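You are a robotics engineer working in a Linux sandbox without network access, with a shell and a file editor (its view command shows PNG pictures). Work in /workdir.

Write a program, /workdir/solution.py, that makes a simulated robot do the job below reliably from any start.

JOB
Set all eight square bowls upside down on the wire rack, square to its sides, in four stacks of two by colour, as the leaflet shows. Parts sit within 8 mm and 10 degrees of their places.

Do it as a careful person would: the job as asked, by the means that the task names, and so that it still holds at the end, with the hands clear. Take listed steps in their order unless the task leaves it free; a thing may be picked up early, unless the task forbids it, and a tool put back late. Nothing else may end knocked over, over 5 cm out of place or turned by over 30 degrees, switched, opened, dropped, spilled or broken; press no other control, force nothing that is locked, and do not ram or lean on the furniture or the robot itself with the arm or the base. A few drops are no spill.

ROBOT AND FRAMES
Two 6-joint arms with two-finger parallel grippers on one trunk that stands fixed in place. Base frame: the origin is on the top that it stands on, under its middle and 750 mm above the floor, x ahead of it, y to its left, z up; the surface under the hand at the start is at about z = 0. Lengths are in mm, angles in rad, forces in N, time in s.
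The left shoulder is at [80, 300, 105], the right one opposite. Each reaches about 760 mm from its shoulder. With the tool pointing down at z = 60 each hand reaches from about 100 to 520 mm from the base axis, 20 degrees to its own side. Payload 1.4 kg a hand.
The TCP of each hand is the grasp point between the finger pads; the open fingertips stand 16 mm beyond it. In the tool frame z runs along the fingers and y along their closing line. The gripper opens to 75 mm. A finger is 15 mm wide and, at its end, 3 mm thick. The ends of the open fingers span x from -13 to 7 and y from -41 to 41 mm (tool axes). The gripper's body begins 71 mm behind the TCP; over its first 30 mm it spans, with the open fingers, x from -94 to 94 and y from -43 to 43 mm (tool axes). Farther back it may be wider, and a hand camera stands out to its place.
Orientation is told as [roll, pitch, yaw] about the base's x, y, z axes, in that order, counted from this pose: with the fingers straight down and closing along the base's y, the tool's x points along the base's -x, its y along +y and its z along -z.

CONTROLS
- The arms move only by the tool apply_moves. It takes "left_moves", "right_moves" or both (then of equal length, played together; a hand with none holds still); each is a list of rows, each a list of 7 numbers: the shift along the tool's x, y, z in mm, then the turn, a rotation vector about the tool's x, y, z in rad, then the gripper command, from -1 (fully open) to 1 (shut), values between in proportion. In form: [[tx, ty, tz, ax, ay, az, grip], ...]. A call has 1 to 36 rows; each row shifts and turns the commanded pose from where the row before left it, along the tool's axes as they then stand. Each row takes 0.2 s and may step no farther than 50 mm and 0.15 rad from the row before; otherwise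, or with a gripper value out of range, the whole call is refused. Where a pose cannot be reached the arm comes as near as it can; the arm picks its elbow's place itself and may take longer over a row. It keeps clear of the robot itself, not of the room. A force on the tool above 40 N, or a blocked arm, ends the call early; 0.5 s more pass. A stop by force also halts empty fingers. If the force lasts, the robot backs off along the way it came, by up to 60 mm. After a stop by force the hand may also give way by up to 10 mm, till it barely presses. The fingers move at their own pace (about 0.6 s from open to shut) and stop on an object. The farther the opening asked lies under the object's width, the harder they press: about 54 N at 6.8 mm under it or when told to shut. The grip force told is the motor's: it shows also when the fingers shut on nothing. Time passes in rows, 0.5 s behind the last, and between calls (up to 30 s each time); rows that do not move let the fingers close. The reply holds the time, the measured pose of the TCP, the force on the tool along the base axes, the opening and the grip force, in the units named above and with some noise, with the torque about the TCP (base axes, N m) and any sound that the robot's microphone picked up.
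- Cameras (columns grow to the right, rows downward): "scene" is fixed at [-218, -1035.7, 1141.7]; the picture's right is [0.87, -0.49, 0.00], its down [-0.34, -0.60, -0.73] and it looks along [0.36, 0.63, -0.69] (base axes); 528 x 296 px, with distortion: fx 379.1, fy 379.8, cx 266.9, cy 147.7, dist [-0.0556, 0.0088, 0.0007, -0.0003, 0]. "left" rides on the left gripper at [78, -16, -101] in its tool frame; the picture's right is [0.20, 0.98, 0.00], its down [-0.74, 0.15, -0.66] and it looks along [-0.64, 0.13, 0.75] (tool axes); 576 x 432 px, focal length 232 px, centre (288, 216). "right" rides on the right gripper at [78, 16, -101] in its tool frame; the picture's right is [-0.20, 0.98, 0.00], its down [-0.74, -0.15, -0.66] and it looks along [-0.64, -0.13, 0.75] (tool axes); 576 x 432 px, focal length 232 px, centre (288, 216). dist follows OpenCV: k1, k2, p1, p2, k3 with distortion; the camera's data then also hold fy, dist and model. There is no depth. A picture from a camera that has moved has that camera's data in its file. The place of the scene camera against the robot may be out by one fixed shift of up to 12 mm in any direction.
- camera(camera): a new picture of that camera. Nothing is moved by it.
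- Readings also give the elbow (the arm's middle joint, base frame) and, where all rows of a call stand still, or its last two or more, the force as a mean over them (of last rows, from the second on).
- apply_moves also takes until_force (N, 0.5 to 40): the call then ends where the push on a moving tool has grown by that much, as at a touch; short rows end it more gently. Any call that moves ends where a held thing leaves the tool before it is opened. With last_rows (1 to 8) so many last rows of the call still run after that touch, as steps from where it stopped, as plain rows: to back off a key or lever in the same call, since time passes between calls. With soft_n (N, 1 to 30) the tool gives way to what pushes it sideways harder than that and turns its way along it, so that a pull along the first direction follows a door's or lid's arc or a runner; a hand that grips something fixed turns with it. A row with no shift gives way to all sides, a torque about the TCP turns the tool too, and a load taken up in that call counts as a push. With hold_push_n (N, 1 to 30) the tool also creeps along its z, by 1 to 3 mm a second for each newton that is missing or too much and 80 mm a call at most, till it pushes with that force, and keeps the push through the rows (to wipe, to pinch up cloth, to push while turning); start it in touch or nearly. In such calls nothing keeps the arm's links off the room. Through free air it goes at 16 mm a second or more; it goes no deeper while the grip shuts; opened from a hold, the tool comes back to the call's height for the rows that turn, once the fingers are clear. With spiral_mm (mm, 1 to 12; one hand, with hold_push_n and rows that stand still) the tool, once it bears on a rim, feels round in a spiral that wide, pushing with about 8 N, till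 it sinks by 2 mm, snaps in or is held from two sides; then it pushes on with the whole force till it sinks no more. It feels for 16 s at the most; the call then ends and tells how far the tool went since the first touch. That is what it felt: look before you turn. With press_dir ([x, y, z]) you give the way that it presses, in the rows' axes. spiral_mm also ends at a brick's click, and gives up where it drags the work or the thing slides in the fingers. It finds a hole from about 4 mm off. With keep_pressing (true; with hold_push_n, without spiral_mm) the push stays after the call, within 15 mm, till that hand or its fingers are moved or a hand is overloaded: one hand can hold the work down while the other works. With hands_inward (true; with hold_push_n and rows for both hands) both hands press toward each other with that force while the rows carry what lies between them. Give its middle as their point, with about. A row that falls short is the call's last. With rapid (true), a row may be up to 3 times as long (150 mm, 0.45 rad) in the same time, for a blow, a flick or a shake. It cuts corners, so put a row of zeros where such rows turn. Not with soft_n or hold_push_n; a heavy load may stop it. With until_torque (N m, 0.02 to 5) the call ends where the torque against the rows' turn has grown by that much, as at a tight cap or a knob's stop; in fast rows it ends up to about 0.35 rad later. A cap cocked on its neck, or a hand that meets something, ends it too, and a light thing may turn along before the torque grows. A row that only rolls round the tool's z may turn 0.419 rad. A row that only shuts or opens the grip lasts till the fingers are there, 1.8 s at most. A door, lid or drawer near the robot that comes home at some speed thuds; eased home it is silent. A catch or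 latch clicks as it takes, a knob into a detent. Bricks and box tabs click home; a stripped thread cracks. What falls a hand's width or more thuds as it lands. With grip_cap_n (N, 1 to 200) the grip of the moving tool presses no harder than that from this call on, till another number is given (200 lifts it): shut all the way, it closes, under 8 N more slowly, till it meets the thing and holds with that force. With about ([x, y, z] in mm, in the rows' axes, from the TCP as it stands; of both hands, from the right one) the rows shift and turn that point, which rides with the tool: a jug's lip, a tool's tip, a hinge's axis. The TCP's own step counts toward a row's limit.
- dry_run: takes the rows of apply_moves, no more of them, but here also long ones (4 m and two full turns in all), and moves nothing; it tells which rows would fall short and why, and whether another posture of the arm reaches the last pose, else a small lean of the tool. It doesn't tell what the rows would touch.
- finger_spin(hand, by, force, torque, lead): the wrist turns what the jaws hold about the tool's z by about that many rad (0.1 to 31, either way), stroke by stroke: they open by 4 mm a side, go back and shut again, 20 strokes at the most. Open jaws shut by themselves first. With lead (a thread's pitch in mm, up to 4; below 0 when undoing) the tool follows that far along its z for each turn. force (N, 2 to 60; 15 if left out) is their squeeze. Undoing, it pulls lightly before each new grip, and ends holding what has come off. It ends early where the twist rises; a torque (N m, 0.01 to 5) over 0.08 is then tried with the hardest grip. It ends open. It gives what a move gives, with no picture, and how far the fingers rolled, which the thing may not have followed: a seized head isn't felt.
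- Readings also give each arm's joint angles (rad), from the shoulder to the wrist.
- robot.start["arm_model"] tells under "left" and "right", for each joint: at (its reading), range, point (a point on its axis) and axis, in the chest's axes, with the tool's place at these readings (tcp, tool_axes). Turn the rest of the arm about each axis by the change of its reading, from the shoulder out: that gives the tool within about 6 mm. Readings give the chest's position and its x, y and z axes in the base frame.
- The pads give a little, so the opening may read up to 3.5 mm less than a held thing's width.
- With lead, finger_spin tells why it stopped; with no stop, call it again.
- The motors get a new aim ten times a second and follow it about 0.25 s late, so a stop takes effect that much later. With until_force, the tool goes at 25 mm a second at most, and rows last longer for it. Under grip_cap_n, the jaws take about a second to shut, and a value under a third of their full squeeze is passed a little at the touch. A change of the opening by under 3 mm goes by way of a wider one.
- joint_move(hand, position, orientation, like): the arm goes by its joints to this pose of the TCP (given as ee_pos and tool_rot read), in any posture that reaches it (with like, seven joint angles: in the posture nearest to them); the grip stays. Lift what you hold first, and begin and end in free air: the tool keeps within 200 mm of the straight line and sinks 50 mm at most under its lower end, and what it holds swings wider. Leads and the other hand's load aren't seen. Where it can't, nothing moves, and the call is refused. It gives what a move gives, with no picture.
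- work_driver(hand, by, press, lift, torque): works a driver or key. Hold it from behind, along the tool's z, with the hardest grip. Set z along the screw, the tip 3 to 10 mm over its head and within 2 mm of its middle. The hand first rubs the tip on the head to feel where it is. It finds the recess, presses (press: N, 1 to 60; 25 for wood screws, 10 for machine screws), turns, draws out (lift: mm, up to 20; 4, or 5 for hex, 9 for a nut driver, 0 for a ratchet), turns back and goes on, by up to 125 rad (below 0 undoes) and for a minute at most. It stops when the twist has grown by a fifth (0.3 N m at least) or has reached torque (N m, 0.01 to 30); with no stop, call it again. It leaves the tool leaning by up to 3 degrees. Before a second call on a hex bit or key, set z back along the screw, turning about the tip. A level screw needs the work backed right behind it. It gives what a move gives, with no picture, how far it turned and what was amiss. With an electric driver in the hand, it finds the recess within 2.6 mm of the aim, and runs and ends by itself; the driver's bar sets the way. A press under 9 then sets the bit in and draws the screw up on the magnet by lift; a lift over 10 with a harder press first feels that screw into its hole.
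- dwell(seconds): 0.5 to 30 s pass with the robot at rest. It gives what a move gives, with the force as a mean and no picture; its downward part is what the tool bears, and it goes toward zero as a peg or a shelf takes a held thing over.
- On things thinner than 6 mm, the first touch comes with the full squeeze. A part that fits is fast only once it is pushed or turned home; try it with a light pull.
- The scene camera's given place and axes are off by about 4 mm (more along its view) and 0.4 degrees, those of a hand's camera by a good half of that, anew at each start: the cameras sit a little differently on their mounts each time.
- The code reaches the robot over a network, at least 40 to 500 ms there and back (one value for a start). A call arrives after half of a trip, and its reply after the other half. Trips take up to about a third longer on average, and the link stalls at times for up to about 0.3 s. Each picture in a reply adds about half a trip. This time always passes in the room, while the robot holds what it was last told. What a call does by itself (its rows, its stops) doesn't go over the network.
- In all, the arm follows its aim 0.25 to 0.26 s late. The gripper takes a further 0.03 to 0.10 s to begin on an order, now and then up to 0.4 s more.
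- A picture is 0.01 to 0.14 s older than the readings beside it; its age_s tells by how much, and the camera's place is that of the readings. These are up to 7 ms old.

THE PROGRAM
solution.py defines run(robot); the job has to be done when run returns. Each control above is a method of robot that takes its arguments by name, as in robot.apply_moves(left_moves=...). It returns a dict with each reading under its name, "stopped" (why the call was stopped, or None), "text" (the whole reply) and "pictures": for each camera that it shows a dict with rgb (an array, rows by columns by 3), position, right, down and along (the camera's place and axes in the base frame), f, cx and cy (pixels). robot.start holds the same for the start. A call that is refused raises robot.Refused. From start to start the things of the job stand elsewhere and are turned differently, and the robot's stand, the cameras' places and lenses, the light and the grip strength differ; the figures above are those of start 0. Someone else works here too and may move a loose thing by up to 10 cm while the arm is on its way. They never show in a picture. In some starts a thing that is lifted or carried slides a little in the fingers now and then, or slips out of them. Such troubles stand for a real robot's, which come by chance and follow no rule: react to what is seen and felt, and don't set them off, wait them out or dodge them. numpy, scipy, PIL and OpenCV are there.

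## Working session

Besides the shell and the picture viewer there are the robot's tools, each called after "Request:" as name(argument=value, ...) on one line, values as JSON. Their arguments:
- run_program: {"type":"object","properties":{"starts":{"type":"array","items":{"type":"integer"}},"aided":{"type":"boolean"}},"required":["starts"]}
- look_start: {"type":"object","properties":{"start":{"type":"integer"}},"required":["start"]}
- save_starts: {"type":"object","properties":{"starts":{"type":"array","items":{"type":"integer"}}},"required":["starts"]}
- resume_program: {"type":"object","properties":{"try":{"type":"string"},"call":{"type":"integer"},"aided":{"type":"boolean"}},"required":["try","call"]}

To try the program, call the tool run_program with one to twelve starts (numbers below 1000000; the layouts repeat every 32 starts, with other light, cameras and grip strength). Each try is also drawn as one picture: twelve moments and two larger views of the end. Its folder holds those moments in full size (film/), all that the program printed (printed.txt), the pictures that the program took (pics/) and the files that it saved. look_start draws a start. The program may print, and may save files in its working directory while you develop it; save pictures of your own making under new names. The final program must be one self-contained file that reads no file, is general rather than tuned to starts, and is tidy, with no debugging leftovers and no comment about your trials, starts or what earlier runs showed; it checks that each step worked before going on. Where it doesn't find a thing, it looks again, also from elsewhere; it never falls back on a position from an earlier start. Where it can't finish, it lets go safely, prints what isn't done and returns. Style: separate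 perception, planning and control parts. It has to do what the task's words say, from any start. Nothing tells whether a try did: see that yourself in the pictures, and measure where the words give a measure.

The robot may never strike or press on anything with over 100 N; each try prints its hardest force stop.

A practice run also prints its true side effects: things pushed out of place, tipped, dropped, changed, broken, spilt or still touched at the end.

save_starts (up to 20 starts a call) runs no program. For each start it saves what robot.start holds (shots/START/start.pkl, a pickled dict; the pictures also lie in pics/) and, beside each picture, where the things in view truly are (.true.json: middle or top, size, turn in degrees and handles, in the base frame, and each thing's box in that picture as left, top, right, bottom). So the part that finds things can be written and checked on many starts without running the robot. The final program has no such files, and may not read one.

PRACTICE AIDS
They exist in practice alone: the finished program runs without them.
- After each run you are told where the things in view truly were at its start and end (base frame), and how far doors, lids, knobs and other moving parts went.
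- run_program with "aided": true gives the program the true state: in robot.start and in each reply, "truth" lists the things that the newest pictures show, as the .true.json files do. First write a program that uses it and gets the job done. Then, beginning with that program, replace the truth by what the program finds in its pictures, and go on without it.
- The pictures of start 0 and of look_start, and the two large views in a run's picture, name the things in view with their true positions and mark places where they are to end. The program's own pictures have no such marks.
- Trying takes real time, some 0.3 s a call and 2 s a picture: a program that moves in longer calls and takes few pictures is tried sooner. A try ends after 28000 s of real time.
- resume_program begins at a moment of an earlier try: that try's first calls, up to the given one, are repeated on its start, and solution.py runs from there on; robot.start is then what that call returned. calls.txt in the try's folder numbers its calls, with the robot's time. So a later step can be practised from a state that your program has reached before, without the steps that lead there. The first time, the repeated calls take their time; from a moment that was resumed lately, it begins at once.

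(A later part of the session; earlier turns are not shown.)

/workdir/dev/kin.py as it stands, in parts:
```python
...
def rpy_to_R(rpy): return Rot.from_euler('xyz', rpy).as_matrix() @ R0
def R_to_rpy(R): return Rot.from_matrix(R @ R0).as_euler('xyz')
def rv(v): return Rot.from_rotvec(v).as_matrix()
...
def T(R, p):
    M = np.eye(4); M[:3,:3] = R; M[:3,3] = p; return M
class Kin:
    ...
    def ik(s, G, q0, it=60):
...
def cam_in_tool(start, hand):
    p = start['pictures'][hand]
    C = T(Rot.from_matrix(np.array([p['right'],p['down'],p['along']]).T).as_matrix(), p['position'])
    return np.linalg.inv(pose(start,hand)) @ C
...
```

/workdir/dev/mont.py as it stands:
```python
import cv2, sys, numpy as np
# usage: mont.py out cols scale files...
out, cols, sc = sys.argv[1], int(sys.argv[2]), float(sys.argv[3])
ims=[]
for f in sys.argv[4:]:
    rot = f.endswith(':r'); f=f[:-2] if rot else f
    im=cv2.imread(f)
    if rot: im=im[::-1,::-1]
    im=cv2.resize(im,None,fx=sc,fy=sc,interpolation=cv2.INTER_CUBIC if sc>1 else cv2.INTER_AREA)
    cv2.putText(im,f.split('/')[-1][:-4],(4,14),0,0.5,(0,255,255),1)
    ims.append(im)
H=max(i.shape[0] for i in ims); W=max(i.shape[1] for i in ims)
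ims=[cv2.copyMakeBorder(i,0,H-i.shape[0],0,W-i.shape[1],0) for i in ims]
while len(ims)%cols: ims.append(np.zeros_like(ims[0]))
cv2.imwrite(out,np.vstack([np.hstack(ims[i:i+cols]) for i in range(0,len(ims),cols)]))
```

View /tmp/a.png

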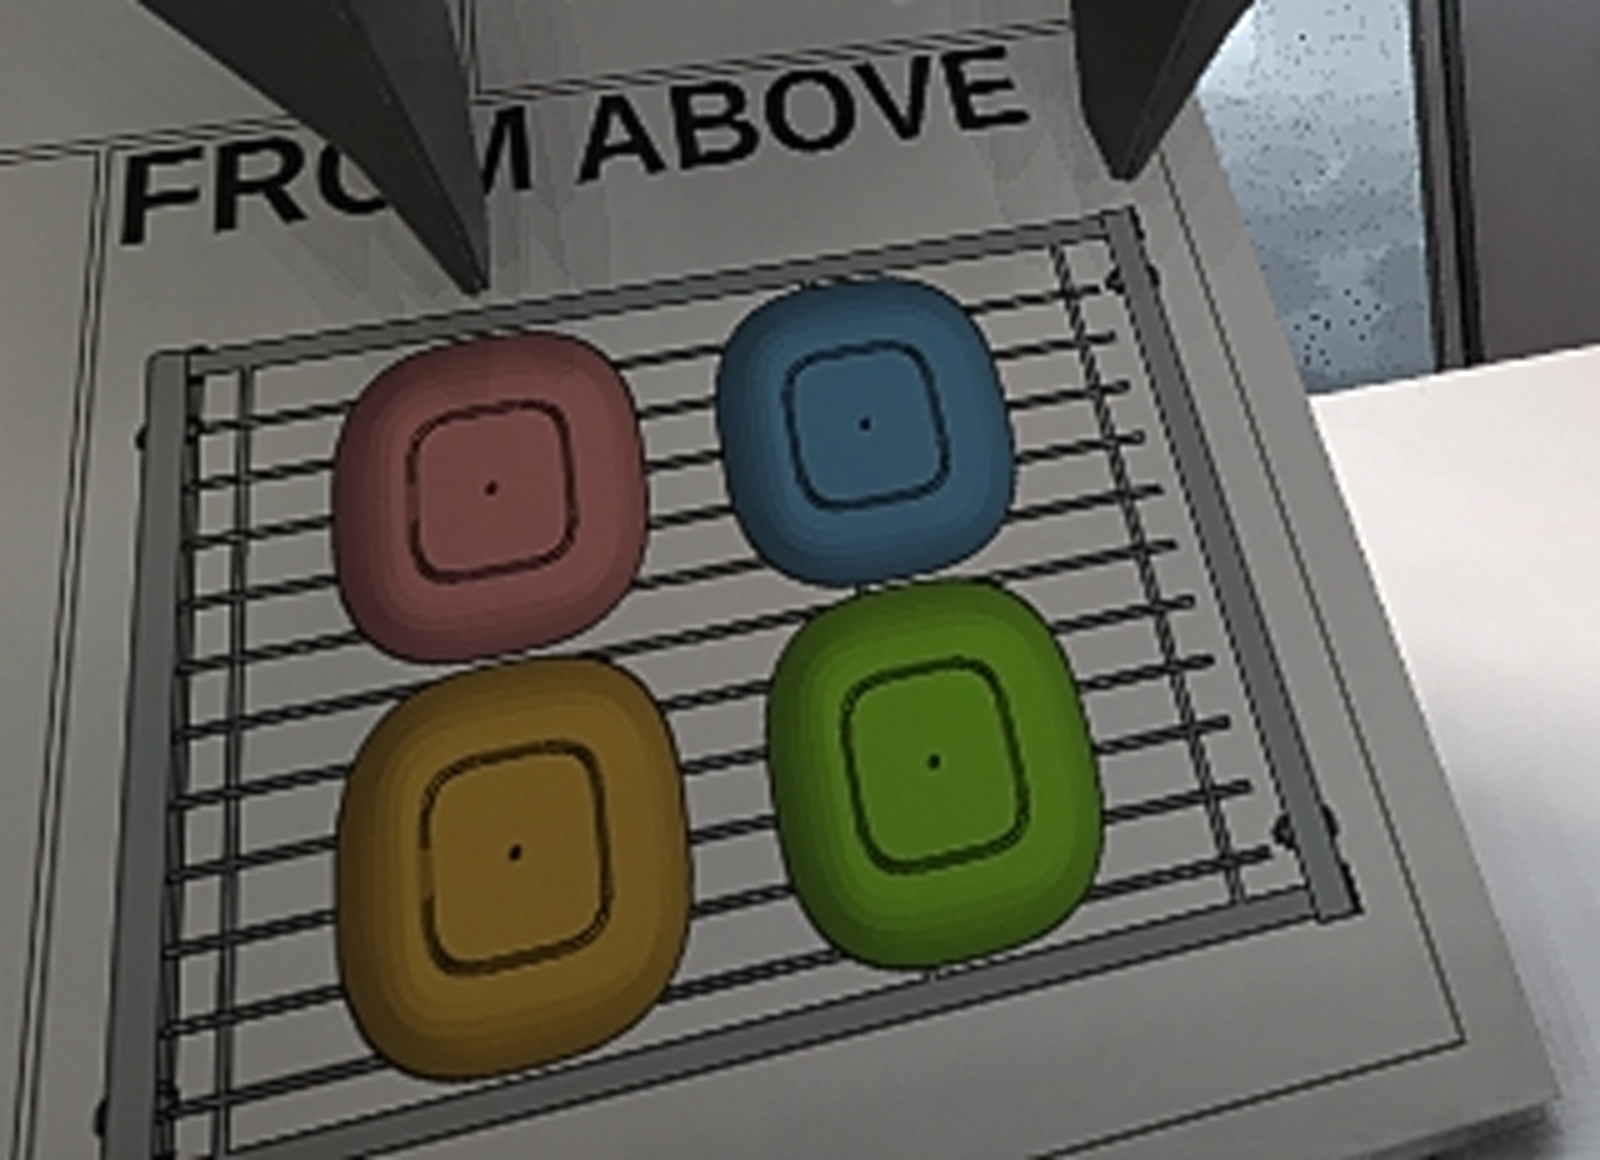

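View /tmp/b.png

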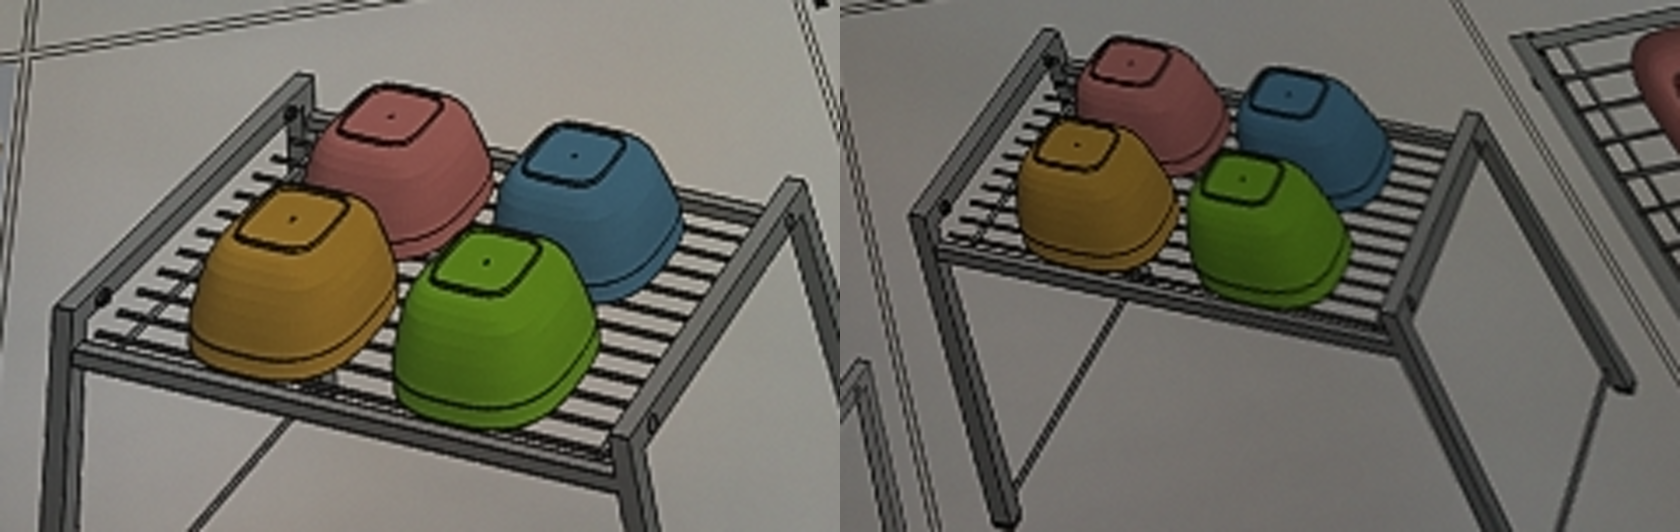

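```bash
cd /workdir; cat > /tmp/t.py <<'EOF'
import cv2, numpy as np, json
im=cv2.imread('runs/005_start0/pics/017_right.png')[::-1,::-1].copy()
def px(x,y): return ((x+0.5)/5-0.5+130,(y+0.5)/5-0.5+200)
def inter(a,b,c,d):
    l1=np.cross([*a,1],[*b,1]); l2=np.cross([*c,1],[*d,1]); p=np.cross(l1,l2); return p[:2]/p[2]
# panel border lines
top=(px(108,148),px(1060,33)); left=(px(108,148),px(26,1150)); right=(px(1160,150),px(1463,1040)); bot=(px(1463,1040),px(1050,1155))
C=np.array([inter(*top,*left),inter(*top,*right),inter(*bot,*right),inter(*bot,*left)],np.float32)
# aspect from the camera
K=np.array([[232.1,0,575-288],[0,232.1,431-216],[0,0,1]])
H=cv2.getPerspectiveTransform(np.float32([[0,0],[1,0],[1,1],[0,1]]),C); M=np.linalg.inv(K)@H
a=np.linalg.norm(M[:,0])/np.linalg.norm(M[:,1]); print('aspect',a, 'cos',M[:,0]@M[:,1]/np.linalg.norm(M[:,0])/np.linalg.norm(M[:,1]))
W=1400;Hh=W/a
H=cv2.getPerspectiveTransform(C,np.float32([[0,0],[W,0],[W,Hh],[0,Hh]]))
o=cv2.warpPerspective(im,H,(W,int(Hh)),flags=cv2.INTER_CUBIC)
o=np.clip(o*1.6,0,255).astype(np.uint8)
cv2.imwrite('/tmp/a.png',o)
for n,p in dict(pink=(491,488),blue=(864,424),yellow=(516,853),green=(934,762)).items():
    print(n,cv2.perspectiveTransform(np.float32([[px(*p)]]),H))
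EOF
python3 /tmp/t.py
```

```text
aspect 1.1541281096572051 cos -0.0011503145048718125
pink [[[455.23914 501.6609 ]]]
blue [[[906.9253  501.48016]]]
yellow [[[457.1334 867.7972]]]
green [[[909.6728 868.4864]]]
```

View /tmp/a.png

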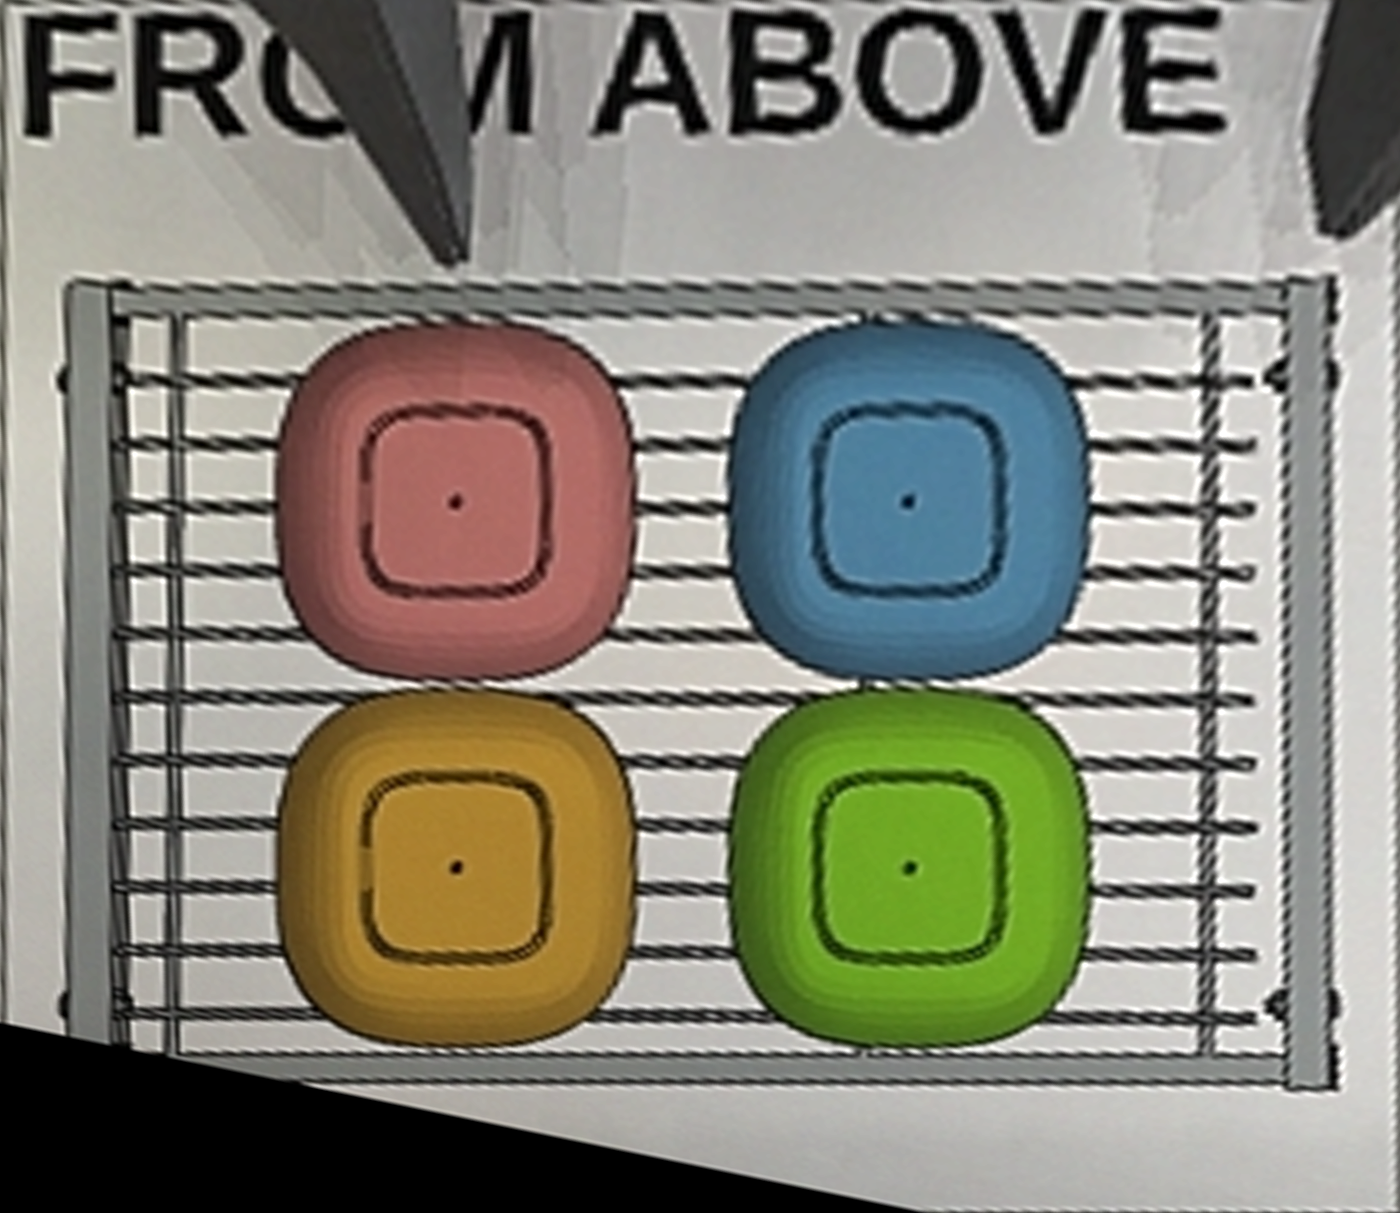

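```bash
cd /workdir
python3 dev/mont.py /tmp/a.png 6 0.5 $(for i in 1 2 3 4 5 6 7 8 9 10 11 12 13 14 15; do echo shots/$i/pics/000_left.png:r shots/$i/pics/000_right.png:r; done)
```

```text
(no output)
```

View /tmp/a.png

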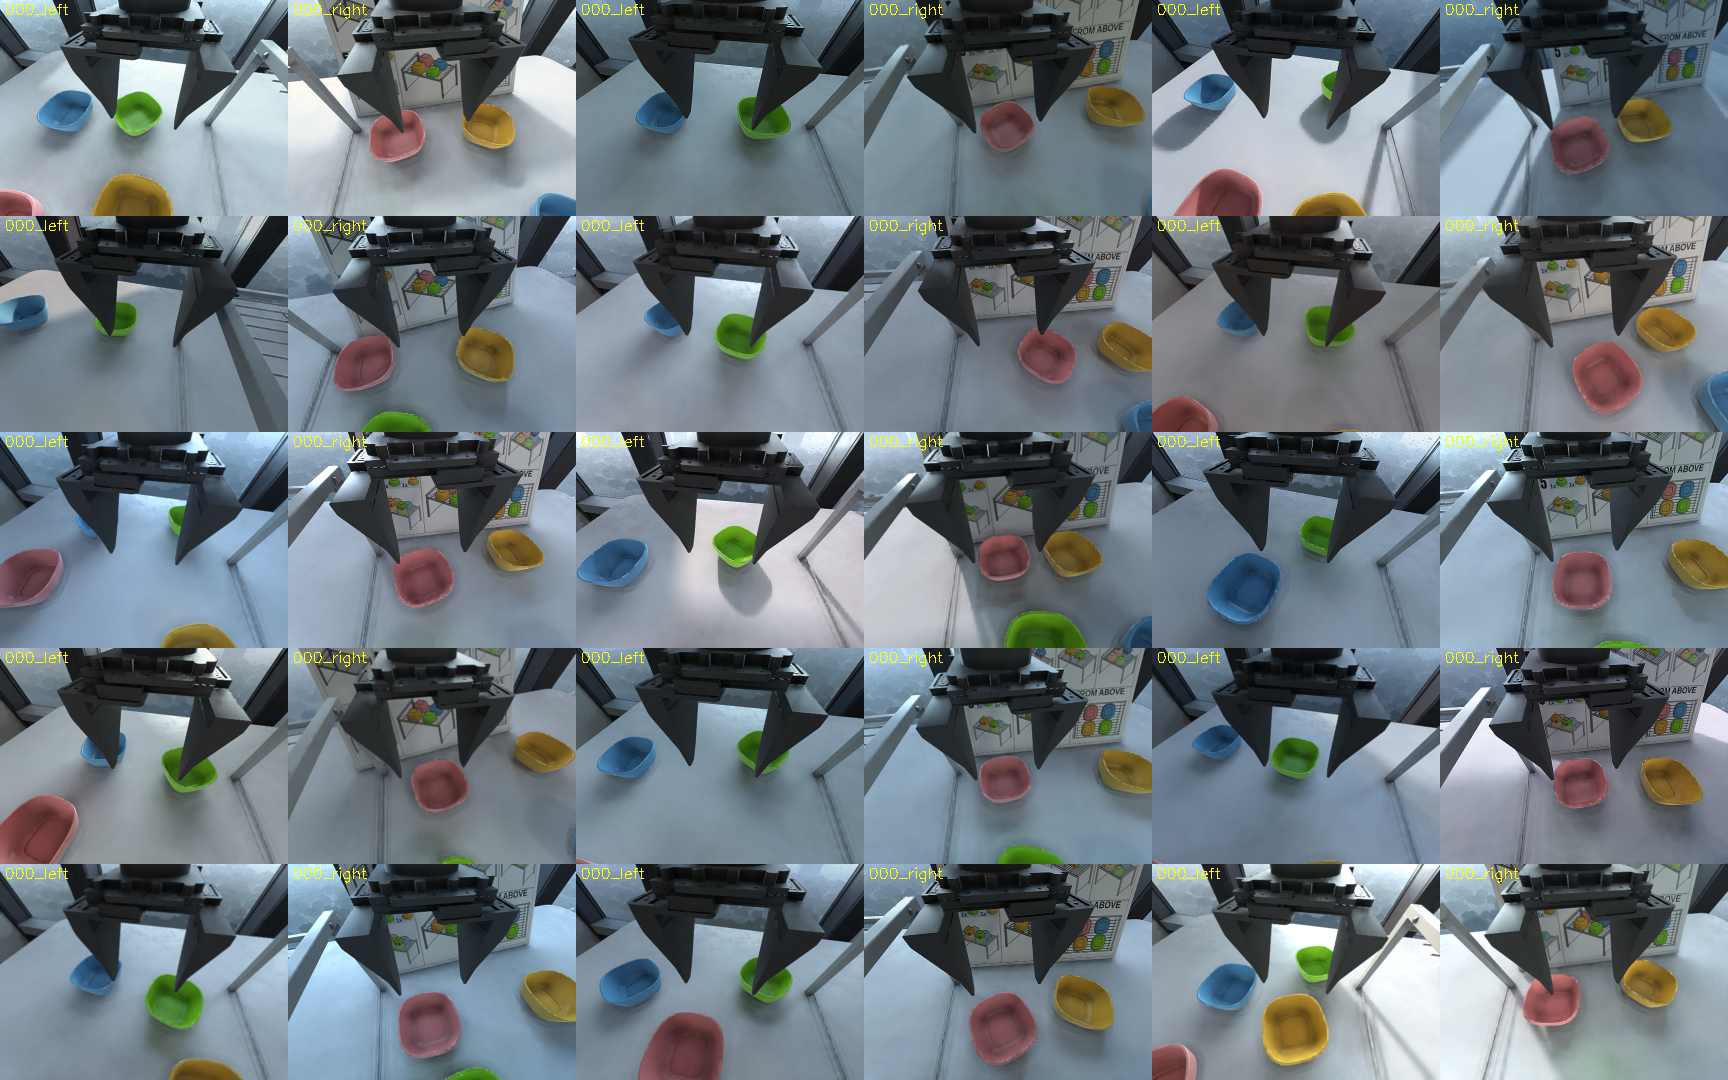

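```bash
cd /workdir; cat >> dev/kin.py <<'EOF'
def look_at(cam_tool, eye, target, up):
    """tool pose that puts the camera at eye, looking at target, picture's down along `up` (gripper side)"""
    z=np.array(target,float)-eye; z/=np.linalg.norm(z); y=np.array(up,float); y-=z*(y@z); y/=np.linalg.norm(y)
    return T(np.array([np.cross(y,z),y,z]).T, eye) @ np.linalg.inv(cam_tool)
EOF
cat > /tmp/t.py <<'EOF'
import sys,pickle; sys.path.insert(0,'/workdir/dev')
from kin import *
np.set_printoptions(precision=3,suppress=True)
s=pickle.load(open(f'shots/0/start.pkl','rb'))
K={h:Kin(s,h) for h in ('left','right')}
for h,p,rpy in [('right',[330,-20,400],[0,-1.0,1.0]),('right',[300,-40,400],[0,-1.0,1.2]),('left',[400,20,430],[0,-1.57,-0.6]),('left',[400,20,430],[0,-1.2,-0.6]),('left',[380,40,400],[0,-1.2,-0.7])]:
    G=T(rpy_to_R(rpy),p); q,e=K[h].ik(G,K[h].at); C=G@cam_in_tool(s,h); print(h,p,rpy,q,round(e,1),C[:3,3],C[:3,2])
EOF
python3 /tmp/t.py
cat > solution.py <<'EOF'
import sys, pickle, time
sys.path.insert(0,'/workdir/dev')
import numpy as np
from kin import *
np.set_printoptions(precision=3,suppress=True)
def run(robot):
    log=[]
    K={h:Kin(robot.start,h) for h in ('left','right')}
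    def jm(h,G,cams=()):
        try:
            r=robot.joint_move(hand=h,position=list(map(float,G[:3,3])),orientation=list(map(float,R_to_rpy(G[:3,:3]))))
        except robot.Refused as e:
            print('refused',h,G[:3,3],e); return
        print(h,G[:3,3],r[h+'_ee_pos'],r[h+'_tool_rot'],r['stopped'])
        r=robot.dwell(seconds=0.5)
        for c in cams:
            log.append((r,robot.camera(camera=c)))
    def P(p,rpy): return T(rpy_to_R(rpy),p)
    jm('left',P([400,300,250],[0,-0.6,0]))
    def am(rows,**k):
        r=robot.apply_moves(left_moves=rows,**k); print(rows[0],len(rows),r['clock'],r['left_ee_pos'],r['left_tool_rot'],r['left_joint angles'],r['left_contact_force'],r['left_grip_width'],r['stopped'])
    for i in range(3): am([[0,0,0,0,0,0,-1]])
    for ax in (0,1,2):
        for sg in (1,-1):
            for i in range(6):
                row=[0,0,0,0,0,0,-1]; row[ax]=2*sg; am([row])
    am([[0,0,0,0,0,0,-1]]*5)
    for g in (1,0.5,0,-0.5,-1): am([[0,0,0,0,0,0,g]])
    am([[0,0,40,0,0,0,-1]]*2); am([[0,0,0,0,0,0,-1]]*2); am([[0,0,-40,0,0,0,-1]]*2); am([[0,0,0,0,0,0,-1]]*2)
    print(robot.dry_run(left_moves=[[0,0,400,0,0,0,-1]]))
    jm('right',P([400,-300,300],[0,-0.8,0]))
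    jm('right',P([300,-60,380],[0,-0.9,1.0]))
    jm('left',P([400,200,400],[0,-1.2,-0.3]))
    for roll in (0,0.8,1.57,-0.8,-1.57):
        jm('left',P([480,30,400],[0,-1.57,-0.6])@T(rv([0,0,roll]),[0,0,0]),['right'])
    for roll in (0,1.57):
        jm('left',P([400,60,380],[0,-1.57,-1.2])@T(rv([0,0,roll]),[0,0,0]),['right'])
    robot.camera(camera='scene')
    pickle.dump(log,open('log.pkl','wb'))
EOF
```

```text
right [330, -20, 400] [0, -1.0, 1.0] [ 0.721  0.168  0.71   1.282  1.337 -0.153] 0.0 [ 247.864 -118.374  389.047] [0.643 0.755 0.133]
right [300, -40, 400] [0, -1.0, 1.2] [ 0.654  0.078  0.797  1.34   1.119 -0.317] 0.0 [ 239.046 -152.731  389.047] [0.48  0.867 0.133]
left [400, 20, 430] [0, -1.57, -0.6] [ 0.742 -0.175  1.538  0.209  1.713  0.   ] 0.0 [307.302  63.417 352.308] [ 0.699 -0.317  0.641]
left [400, 20, 430] [0, -1.2, -0.6] [0.73  0.201 0.728 1.015 1.692 0.047] 0.0 [289.757  75.421 394.096] [ 0.848 -0.419  0.324]
left [380, 40, 400] [0, -1.2, -0.7] [ 0.673 -0.042  1.17   0.814  1.546 -0.01 ] 0.0 [275.841 106.15  364.096] [ 0.802 -0.502  0.324]
```

Request:
run_program(starts=[0], aided=true)

```text
start 0: the program ran to its end; ended at 54 s after 70 calls; force stops 0; side effects: none; picture: runs/006_start0/film.png
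truly, at the start (base frame, mm): square bowl middle [244.0, 202.0, 22.0], turned -108.0 degrees; square bowl middle [445.0, -471.0, 22.0], turned 103.0 degrees; square bowl middle [205.0, 362.0, 22.0], turned -33.0 degrees; square bowl middle [437.0, -304.0, 22.0], turned -163.0 degrees; square bowl middle [383.0, 194.0, 22.0], turned -87.0 degrees; square bowl middle [298.0, -298.0, 22.0], turned -50.0 degrees; square bowl middle [447.0, 382.0, 22.0], turned -51.0 degrees; square bowl middle [305.0, -456.0, 22.0], turned -166.0 degrees; bowl leaflet middle [618.0, -416.0, 133.0], turned -90.0 degrees; wire rack middle [383.0, -38.0, 86.0], turned -90.0 degrees
truly, at the end (base frame, mm): square bowl middle [244.0, 202.0, 22.0], turned -108.0 degrees; square bowl middle [445.0, -471.0, 22.0], turned 103.0 degrees; square bowl middle [205.0, 362.0, 22.0], turned -33.0 degrees; square bowl middle [437.0, -304.0, 22.0], turned -163.0 degrees; square bowl middle [383.0, 194.0, 22.0], turned -87.0 degrees; square bowl middle [298.0, -298.0, 22.0], turned -50.0 degrees; square bowl middle [447.0, 382.0, 22.0], turned -51.0 degrees; square bowl middle [305.0, -456.0, 22.0], turned -166.0 degrees; wire rack middle [383.0, -38.0, 86.0], turned -90.0 degrees
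0, -40, 0, 0, 0, -1] 2 41.4 [400.7, 300.5, 244.4] [0.002, -0.59, -0.005] [-0.002, -0.031, 0.0, 1.436, 1.147, 1.569, -0.005] [-3.3, 0.4, -5.9] 75.0 None
[0, 0, 0, 0, 0, 0, -1] 2 42.4 [400.6, 301.0, 244.5] [0.002, -0.59, -0.004] [-0.003, -0.031, 0.0, 1.436, 1.147, 1.569, -0.005] [-0.1, -0.5, -2.6] 75.0 None
{'stopped': None, 'text': 'every row is in reach', 'every row is in reach': '', 'truth': [{'name': 'square bowl', 'centre': [244.0, 202.0, 22.0], 'size': [94.0, 94.0, 44.0], 'yaw': -108.0, 'tilt': 0, 'foot_top_z': [0.0, 44.0]}, {'name': 'square bowl', 'centre': [445.0, -471.0, 22.0], 'size': [94.0, 94.0, 44.0], 'yaw': 103.0, 'tilt': 0, 'foot_top_z': [0.0, 44.0]}, {'name': 'square bowl', 'centre': [205.0, 362.0, 22.0], 'size': [94.0, 94.0, 44.0], 'yaw': -33.0, 'tilt': 0, 'foot_top_z': [0.0, 44.0]}, {'name': 'square bowl', 'centre': [437.0, -304.0, 22.0], 'size': [94.0, 94.0, 44.0], 'yaw': -163.0, 'tilt': 0, 'foot_top_z': [0.0, 44.0]}, {'name': 'square bowl', 'centre': [383.0, 194.0, 22.0], 'size': [94.0, 94.0, 44.0], 'yaw': -87.0, 'tilt': 0, 'foot_top_z': [0.0, 44.0]}, {'name': 'square bowl', 'centre': [298.0, -298.0, 22.0], 'size': [94.0, 94.0, 44.0], 'yaw': -50.0, 'tilt': 0, 'foot_top_z': [0.0, 44.0]}, {'name': 'square bowl', 'centre': [447.0, 382.0, 22.0], 'size': [94.0, 94.0, 44.0], 'yaw': -51.0, 'tilt': 0, 'foot_top_z': [0.0, 44.0]}, {'name': 'square bowl', 'centre': [305.0, -456.0, 22.0], 'size': [94.0, 94.0, 44.0], 'yaw': -166.0, 'tilt': 0, 'foot_top_z': [0.0, 44.0]}, {'name': 'bowl leaflet', 'centre': [618.0, -416.0, 133.0], 'size': [420.0, 193.0, 265.0], 'yaw': -90.0, 'tilt': 0, 'foot_top_z': [0.0, 265.0]}, {'name': 'wire rack', 'centre': [383.0, -38.0, 86.0], 'size': [330.0, 211.0, 171.0], 'yaw': -90.0, 'tilt': 0, 'foot_top_z': [0.0, 171.0]}], 'pictures': {}}
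right [ 400. -300.  300.] [399.4, -297.5, 306.2] [0.011, -0.822, -0.005] None
right [300. -60. 380.] [301.6, -60.7, 380.2] [-0.009, -0.909, 1.0] None
left [400. 200. 400.] [399.4, 201.6, 398.8] [-0.002, -1.196, -0.295] None
refused left [480.  30. 400.] it found no way there; nothing moved
refused left [480.  30. 400.] it found no way there; nothing moved
refused left [480.  30. 400.] it found no way there; nothing moved
refused left [480.  30. 400.] it found no way there; nothing moved
refused left [480.  30. 400.] it found no way there; nothing moved
left [400.  60. 380.] [400.1, 62.2, 386.5] [2.023, -1.56, 3.072] None
left [400.  60. 380.] [401.7, 59.1, 377.7] [1.56, -0.016, -2.773] None
```

```bash
cd /workdir; D=$(ls -d runs/*_start* | tail -1); cat $D/printed.txt | cut -c1-700; python3 dev/mont.py /tmp/a.png 3 1 $(ls $D/pics/*_right.png | sed -n '2,10p' | sed 's/$/:r/') $(ls $D/pics/*_scene.png | tail -1)
```

```text
left [400. 300. 250.] [399.4, 297.8, 255.8] [-0.009, -0.613, 0.005] None
[0, 0, 0, 0, 0, 0, -1] 1 2.9 [399.3, 297.8, 255.7] [-0.009, -0.613, 0.005] [0.003, -0.04, 0.0, 1.405, 1.164, 1.567, 0.007] [0.5, -0.5, 2.5] 74.9 None
[0, 0, 0, 0, 0, 0, -1] 1 3.6 [399.3, 297.8, 255.7] [-0.009, -0.613, 0.005] [0.003, -0.04, 0.0, 1.405, 1.164, 1.567, 0.007] [0.7, -1.1, 3.0] 74.9 None
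[0, 0, 0, 0, 0, 0, -1] 1 4.4 [399.3, 297.8, 255.6] [-0.009, -0.613, 0.005] [0.003, -0.04, 0.0, 1.405, 1.164, 1.567, 0.007] [-0.5, -0.7, 2.1] 74.9 None
[2, 0, 0, 0, 0, 0, -1] 1 5.2 [397.4, 297.3, 250.6] [-0.009, -0.597, 0.003] [0.005, -0.04, 0.0, 1.421, 1.164, 1.567, 0.007] [1.4, -0.3, 2.2] 74.9 None
[2, 0, 0, 0, 0, 0, -1] 1 6.0 [396.7, 297.8, 246.4] [-0.011, -0.588, 0.005] [0.002, -0.042, 0.0, 1.436, 1.157, 1.566, 0.007] [5.4, -1.5, 4.9] 74.9 None
[2, 0, 0, 0, 0, 0, -1] 1 6.7 [395.6, 297.6, 243.9] [-0.008, -0.585, 0.005] [0.003, -0.045, 0.0, 1.45, 1.152, 1.566, 0.007] [4.0, -0.5, 3.9] 74.9 None
[2, 0, 0, 0, 0, 0, -1] 1 7.5 [394.1, 297.8, 243.2] [-0.008, -0.585, 0.005] [0.003, -0.052, 0.0, 1.459, 1.15, 1.567, 0.007] [3.4, -1.3, 4.4] 74.9 None
[2, 0, 0, 0, 0, 0, -1] 1 8.2 [391.4, 298.1, 241.6] [-0.008, -0.585, 0.005] [0.003, -0.065, 0.0, 1.478, 1.143, 1.566, 0.005] [4.7, -0.7, 4.2] 74.9 None
[2, 0, 0, 0, 0, 0, -1] 1 9.0 [390.1, 298.0, 241.4] [-0.009, -0.586, 0.005] [0.003, -0.07, 0.0, 1.485, 1.141, 1.567, 0.007] [3.2, -0.9, 3.6] 74.9 None
[-2, 0, 0, 0, 0, 0, -1] 1 9.8 [390.2, 298.4, 241.3] [-0.009, -0.586, 0.005] [0.002, -0.07, 0.0, 1.485, 1.141, 1.566, 0.005] [1.1, -1.4, -0.5] 74.9 None
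[-2, 0, 0, 0, 0, 0, -1] 1 10.5 [390.2, 298.4, 241.4] [-0.009, -0.586, 0.005] [0.002, -0.07, 0.0, 1.484, 1.141, 1.566, 0.005] [-1.3, -0.7, -2.4] 74.9 None
[-2, 0, 0, 0, 0, 0, -1] 1 11.3 [391.7, 298.6, 243.8] [-0.009, -0.594, 0.005] [0.002, -0.07, 0.0, 1.477, 1.141, 1.566, 0.005] [-4.8, -1.0, -5.4] 74.9 None
[-2, 0, 0, 0, 0, 0, -1] 1 12.1 [394.4, 298.6, 247.7] [-0.009, -0.604, 0.005] [0.002, -0.065, 0.0, 1.459, 1.141, 1.566, 0.005] [-4.6, -0.4, -4.4] 74.9 None
[-2, 0, 0, 0, 0, 0, -1] 1 12.8 [396.9, 298.3, 248.5] [-0.009, -0.606, 0.005] [0.002, -0.054, 0.0, 1.449, 1.143, 1.566, 0.005] [-3.6, -1.6, -4.5] 74.9 None
[-2, 0, 0, 0, 0, 0, -1] 1 13.6 [399.7, 298.6, 249.7] [-0.009, -0.607, 0.005] [0.002, -0.044, 0.0, 1.433, 1.145, 1.566, 0.005] [-4.3, -0.9, -5.4] 74.9 None
[0, 2, 0, 0, 0, 0, -1] 1 14.4 [399.4, 300.2, 249.9] [-0.007, -0.607, 0.005] [-0.003, -0.044, 0.0, 1.433, 1.145, 1.566, 0.002] [-3.7, -0.9, -5.2] 74.9 None
[0, 2, 0, 0, 0, 0, -1] 1 15.1 [399.4, 302.0, 249.9] [-0.005, -0.608, 0.005] [-0.007, -0.044, 0.0, 1.433, 1.145, 1.566, -0.002] [-3.5, -0.7, -4.0] 74.9 None
[0, 2, 0, 0, 0, 0, -1] 1 15.9 [399.5, 305.1, 249.8] [0.0, -0.607, 0.005] [-0.017, -0.044, 0.0, 1.433, 1.145, 1.564, -0.009] [-4.5, -0.6, -4.6] 74.9 None
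[0, 2, 0, 0, 0, 0, -1] 1 16.7 [400.3, 307.4, 250.4] [0.003, -0.609, 0.005] [-0.023, -0.04, 0.0, 1.428, 1.145, 1.564, -0.014] [-4.9, -1.4, -5.7] 74.9 None
[0, 2, 0, 0, 0, 0, -1] 1 17.4 [400.2, 310.0, 250.3] [0.005, -0.609, 0.005] [-0.031, -0.042, 0.0, 1.428, 1.145, 1.56, -0.021] [-0.5, -2.1, -1.4] 74.9 None
[0, 2, 0, 0, 0, 0, -1] 1 18.2 [400.3, 311.7, 250.3] [0.005, -0.609, 0.005] [-0.037, -0.042, 0.0, 1.428, 1.145, 1.557, -0.026] [-4.5, -1.1, -5.2] 74.9 None
[0, -2, 0, 0, 0, 0, -1] 1 18.9 [400.3, 310.7, 250.5] [0.005, -0.609, 0.003] [-0.033, -0.042, 0.0, 1.428, 1.145, 1.559, -0.024] [-2.1, -0.7, -2.2] 74.9 None
[0, -2, 0, 0, 0, 0, -1] 1 19.7 [399.7, 309.5, 250.0] [0.005, -0.607, 0.0] [-0.031, -0.04, 0.0, 1.428, 1.148, 1.559, -0.024] [-2.9, 0.3, -4.0] 74.9 None
[0, -2, 0, 0, 0, 0, -1] 1 20.5 [399.9, 307.4, 250.4] [0.005, -0.607, -0.005] [-0.024, -0.04, 0.0, 1.428, 1.148, 1.56, -0.024] [-3.3, 0.9, -4.3] 74.9 None
[0, -2, 0, 0, 0, 0, -1] 1 21.2 [400.0, 304.9, 250.2] [0.004, -0.607, -0.007] [-0.017, -0.04, 0.0, 1.428, 1.148, 1.56, -0.019] [-4.0, 0.9, -3.7] 74.9 None
[0, -2, 0, 0, 0, 0, -1] 1 22.0 [400.0, 301.4, 250.2] [-0.002, -0.607, -0.009] [-0.007, -0.04, 0.0, 1.428, 1.148, 1.56, -0.012] [-3.6, 1.0, -2.8] 74.9 None
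[0, -2, 0, 0, 0, 0, -1] 1 22.8 [400.3, 299.5, 250.3] [-0.003, -0.607, -0.007] [-0.002, -0.04, 0.0, 1.426, 1.148, 1.562, -0.007] [-4.5, 1.1, -5.7] 74.9 None
[0, 0, 2, 0, 0, 0, -1] 1 23.5 [400.3, 299.6, 250.4] [-0.003, -0.607, -0.007] [-0.002, -0.04, 0.0, 1.426, 1.148, 1.562, -0.009] [-2.3, 0.5, -1.9] 74.9 None
[0, 0, 2, 0, 0, 0, -1] 1 24.3 [400.5, 299.1, 250.0] [-0.003, -0.606, -0.007] [0.0, -0.04, 0.0, 1.428, 1.148, 1.562, -0.007] [-1.3, 0.8, -0.4] 74.9 None
[0, 0, 2, 0, 0, 0, -1] 1 25.1 [400.4, 299.2, 249.2] [-0.005, -0.608, -0.007] [-0.002, -0.04, 0.0, 1.431, 1.145, 1.562, -0.007] [1.4, 1.1, 4.0] 74.9 None
[0, 0, 2, 0, 0, 0, -1] 1 25.8 [401.5, 299.3, 248.7] [-0.005, -0.607, -0.005] [-0.002, -0.038, 0.0, 1.431, 1.14, 1.56, -0.007] [1.5, 0.2, 4.4] 74.9 None
[0, 0, 2, 0, 0, 0, -1] 1 26.6 [403.4, 299.2, 246.1] [-0.005, -0.607, -0.007] [-0.002, -0.035, 0.0, 1.44, 1.131, 1.562, -0.007] [-0.5, 1.1, 2.1] 74.9 None
[0, 0, 2, 0, 0, 0, -1] 1 27.4 [404.0, 299.0, 244.4] [-0.005, -0.605, -0.007] [0.0, -0.035, 0.0, 1.447, 1.124, 1.562, -0.005] [-4.1, 1.6, -2.0] 74.9 None
[0, 0, -2, 0, 0, 0, -1] 1 28.1 [403.9, 298.9, 244.5] [-0.005, -0.605, -0.007] [0.0, -0.035, 0.0, 1.447, 1.124, 1.562, -0.005] [0.9, 0.6, 2.0] 74.9 None
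[0, 0, -2, 0, 0, 0, -1] 1 28.9 [403.8, 299.2, 244.5] [-0.005, -0.606, -0.005] [-0.002, -0.035, 0.0, 1.445, 1.126, 1.562, -0.005] [-1.4, 0.3, -2.8] 74.9 None
[0, 0, -2, 0, 0, 0, -1] 1 29.6 [403.8, 299.4, 244.6] [-0.005, -0.606, -0.005] [-0.002, -0.035, 0.0, 1.445, 1.126, 1.562, -0.005] [-1.4, 0.1, -1.7] 74.9 None
[0, 0, -2, 0, 0, 0, -1] 1 30.4 [402.5, 299.5, 244.3] [-0.005, -0.6, -0.005] [-0.002, -0.035, 0.0, 1.445, 1.131, 1.562, -0.005] [-2.0, -0.2, -4.6] 74.9 None
[0, 0, -2, 0, 0, 0, -1] 1 31.2 [402.1, 299.1, 246.6] [-0.005, -0.604, -0.005] [-0.002, -0.035, 0.0, 1.436, 1.138, 1.562, -0.005] [-3.1, 0.4, -4.3] 74.9 None
[0, 0, -2, 0, 0, 0, -1] 1 31.9 [401.5, 299.2, 247.1] [-0.005, -0.6, -0.005] [-0.002, -0.035, 0.0, 1.433, 1.143, 1.562, -0.005] [-1.8, 0.0, -5.0] 74.9 None
[0, 0, 0, 0, 0, 0, -1] 5 33.5 [401.6, 299.2, 247.2] [-0.005, -0.6, -0.005] [-0.002, -0.035, 0.0, 1.433, 1.143, 1.562, -0.005] [-2.1, 0.6, -3.7] 74.9 None
[0, 0, 0, 0, 0, 0, 1] 1 34.7 [400.7, 300.3, 247.6] [0.002, -0.599, -0.005] [0.0, -0.035, 0.0, 1.429, 1.147, 1.569, -0.005] [-3.6, 1.5, -3.5] 0.1 None
[0, 0, 0, 0, 0, 0, 0.5] 1 35.6 [400.7, 300.7, 247.7] [0.002, -0.599, -0.005] [-0.002, -0.035, 0.0, 1.429, 1.148, 1.569, -0.005] [-2.0, -1.0, -2.4] 19.0 None
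[0, 0, 0, 0, 0, 0, 0] 1 36.6 [400.7, 300.7, 247.8] [0.002, -0.599, -0.005] [-0.002, -0.035, 0.0, 1.429, 1.148, 1.569, -0.005] [-1.6, 0.2, -2.5] 36.8 None
[0, 0, 0, 0, 0, 0, -0.5] 1 37.6 [400.7, 300.7, 247.8] [0.002, -0.599, -0.005] [-0.002, -0.035, 0.0, 1.429, 1.148, 1.569, -0.005] [-2.0, -0.1, -3.7] 56.0 None
[0, 0, 0, 0, 0, 0, -1] 1 38.5 [400.7, 300.6, 247.9] [0.002, -0.6, -0.005] [-0.002, -0.035, 0.0, 1.429, 1.148, 1.569, -0.005] [-2.3, 0.0, -2.7] 75.0 None
[0, 0, 40, 0, 0, 0, -1] 2 39.5 [442.1, 300.6, 189.5] [0.002, -0.609, -0.005] [-0.002, 0.045, 0.0, 1.593, 0.894, 1.569, -0.005] [-4.2, 1.1, 0.6] 75.0 None
[0, 0, 0, 0, 0, 0, -1] 2 40.5 [442.0, 300.8, 189.4] [0.002, -0.607, -0.005] [-0.002, 0.045, 0.0, 1.593, 0.894, 1.567, -0.007] [-1.0, 0.7, 1.9] 75.0 None
[0, 0, -40, 0, 0, 0, -1] 2 41.4 [400.7, 300.5, 244.4] [0.002, -0.59, -0.005] [-0.002, -0.031, 0.0, 1.436, 1.147, 1.569, -0.005] [-3.3, 0.4, -5.9] 75.0 None
[0, 0, 0, 0, 0, 0, -1] 2 42.4 [400.6, 301.0, 244.5] [0.002, -0.59, -0.004] [-0.003, -0.031, 0.0, 1.436, 1.147, 1.569, -0.005] [-0.1, -0.5, -2.6] 75.0 None
{'stopped': None, 'text': 'every row is in reach', 'every row is in reach': '', 'truth': [{'name': 'square bowl', 'centre': [244.0, 202.0, 22.0], 'size': [94.0, 94.0, 44.0], 'yaw': -108.0, 'tilt': 0, 'foot_top_z': [0.0, 44.0]}, {'name': 'square bowl', 'centre': [445.0, -471.0, 22.0], 'size': [94.0, 94.0, 44.0], 'yaw': 103.0, 'tilt': 0, 'foot_top_z': [0.0, 44.0]}, {'name': 'square bowl', 'centre': [205.0, 362.0, 22.0], 'size': [94.0, 94.0, 44.0], 'yaw': -33.0, 'tilt': 0, 'foot_top_z': [0.0, 44.0]}, {'name': 'square bowl', 'centre': [437.0, -304.0, 22.0], 'size': [94.0, 94.0, 44.0], 'yaw': -163.0, 'tilt': 0, 'foot_top_z': [0.0, 44.0]}, {'name': 'square bowl', 'centre': [383.0, 194.0, 22.0], 's
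right [ 400. -300.  300.] [399.4, -297.5, 306.2] [0.011, -0.822, -0.005] None
right [300. -60. 380.] [301.6, -60.7, 380.2] [-0.009, -0.909, 1.0] None
left [400. 200. 400.] [399.4, 201.6, 398.8] [-0.002, -1.196, -0.295] None
refused left [480.  30. 400.] it found no way there; nothing moved
refused left [480.  30. 400.] it found no way there; nothing moved
refused left [480.  30. 400.] it found no way there; nothing moved
refused left [480.  30. 400.] it found no way there; nothing moved
refused left [480.  30. 400.] it found no way there; nothing moved
left [400.  60. 380.] [400.1, 62.2, 386.5] [2.023, -1.56, 3.072] None
left [400.  60. 380.] [401.7, 59.1, 377.7] [1.56, -0.016, -2.773] None
```

View /tmp/a.png

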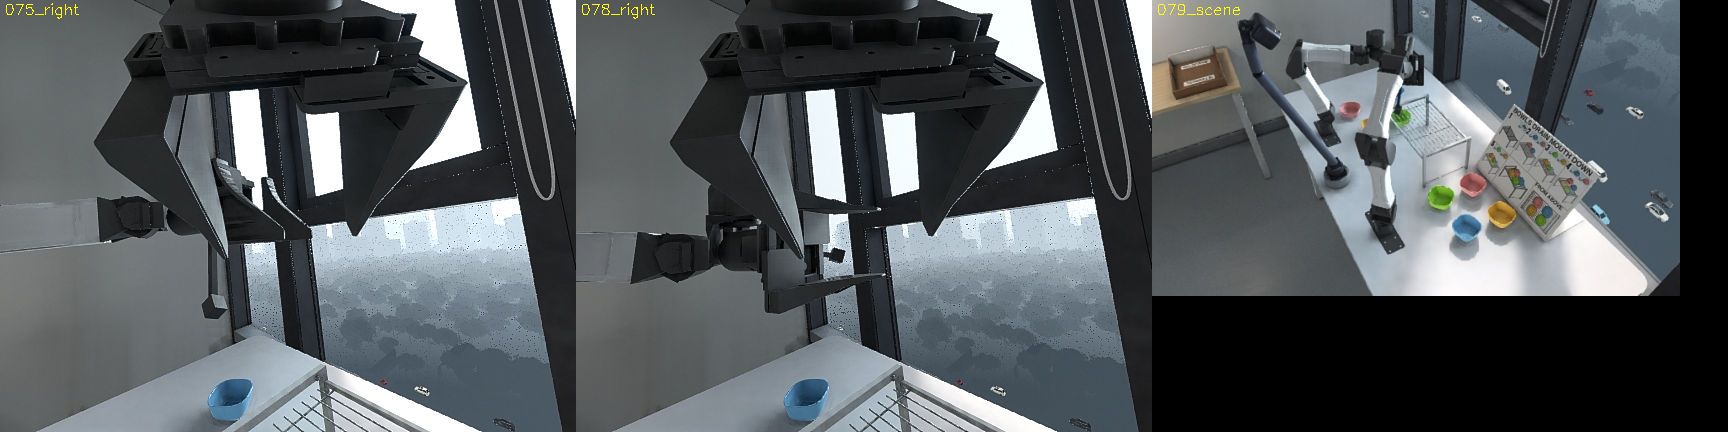

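```bash
cd /workdir
cat > /tmp/t.py <<'EOF'
import sys,pickle; sys.path.insert(0,'/workdir/dev')
from kin import *
np.set_printoptions(precision=3,suppress=True)
s=pickle.load(open(f'shots/0/start.pkl','rb'))
K={h:Kin(s,h) for h in ('left','right')}
def P(p,rpy): return T(rpy_to_R(rpy),p)
for h,G in [('right',P([330,-40,380],[0,-0.8,0.9])),('left',P([420,40,290],[0,-1.57,-0.7])),('left',P([420,40,290],[0,-1.57,-0.7])@T(rv([0,0,1.57]),[0,0,0])),
  ('left',P([200,-30,60],[0,-1.0,-1.2])),
  ('right',P([330,-590,90],[0,-1.25,-0.3])@T(rv([0,0,-1.3]),[0,0,0])),
  ('right',P([330,-590,90],[0,-1.25,-0.3])@T(rv([0,0,1.3]),[0,0,0])),
  ]:
    q,e=K[h].ik(G,K[h].at); C=G@cam_in_tool(s,h); print(h,q,round(e,1),C[:3,3],C[:3,2])
EOF
python3 /tmp/t.py
cat > solution.py <<'EOF'
import sys, pickle, time
sys.path.insert(0,'/workdir/dev')
import numpy as np
from kin import *
np.set_printoptions(precision=3,suppress=True)
def run(robot):
    log=[]
    K={h:Kin(robot.start,h) for h in ('left','right')}
    def jm(h,G,cams=()):
        try:
            r=robot.joint_move(hand=h,position=list(map(float,G[:3,3])),orientation=list(map(float,R_to_rpy(G[:3,:3]))))
        except robot.Refused as e:
            print('refused',h,G[:3,3],e); return
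        r=robot.dwell(seconds=0.5)
        for c in cams:
            log.append((r,robot.camera(camera=c)))
    def P(p,rpy): return T(rpy_to_R(rpy),p)
    jm('left',P([400,300,300],[0,-0.8,0]))
    jm('right',P([400,-300,300],[0,-0.8,0]))
    jm('right',P([330,-60,380],[0,-0.8,0.9]))
    jm('left',P([400,200,320],[0,-1.2,-0.3]))
    for roll in (0,0.8,1.57,-0.8,-1.57):
        jm('left',P([420,20,290],[0,-1.57,-0.7])@T(rv([0,0,roll]),[0,0,0]),['right'])
    jm('left',P([420,20,290],[0,-1.57,-0.7]))
    robot.apply_moves(left_moves=[[0,0,0,0,0,0,1]])
    for roll in (0,1.57):
        jm('left',P([420,20,290],[0,-1.57,-0.7])@T(rv([0,0,roll]),[0,0,0]),['right','left'])
    pickle.dump(log,open('log.pkl','wb'))
EOF
```

```text
right [ 0.725  0.328  0.411  1.536  1.446 -0.122] 72.2 [ 238.677 -129.402  394.527] [ 0.719  0.692 -0.065]
left [ 0.581 -0.254  2.169 -0.344  1.452  0.   ] 0.0 [332.1    92.455 212.308] [ 0.664 -0.385  0.641]
left [ 0.74  -0.225  2.326 -0.529  1.611 -1.57 ] 0.0 [392.866 164.523 273.511] [ 0.165 -0.977  0.133]
left [ 1.155 -0.197  2.582 -0.243  1.533 -0.024] 0.0 [138.604  82.365  49.105] [ 0.48  -0.867  0.132]
right [-0.985 -0.053  2.692 -0.663  0.927 -1.552] 0.0 [ 206.522 -625.925   87.496] [0.947 0.318 0.047]
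right [-1.202  0.155  2.436 -0.528  0.731  0.921] 0.0 [ 260.165 -485.337  116.689] [ 0.504 -0.841 -0.197]
```

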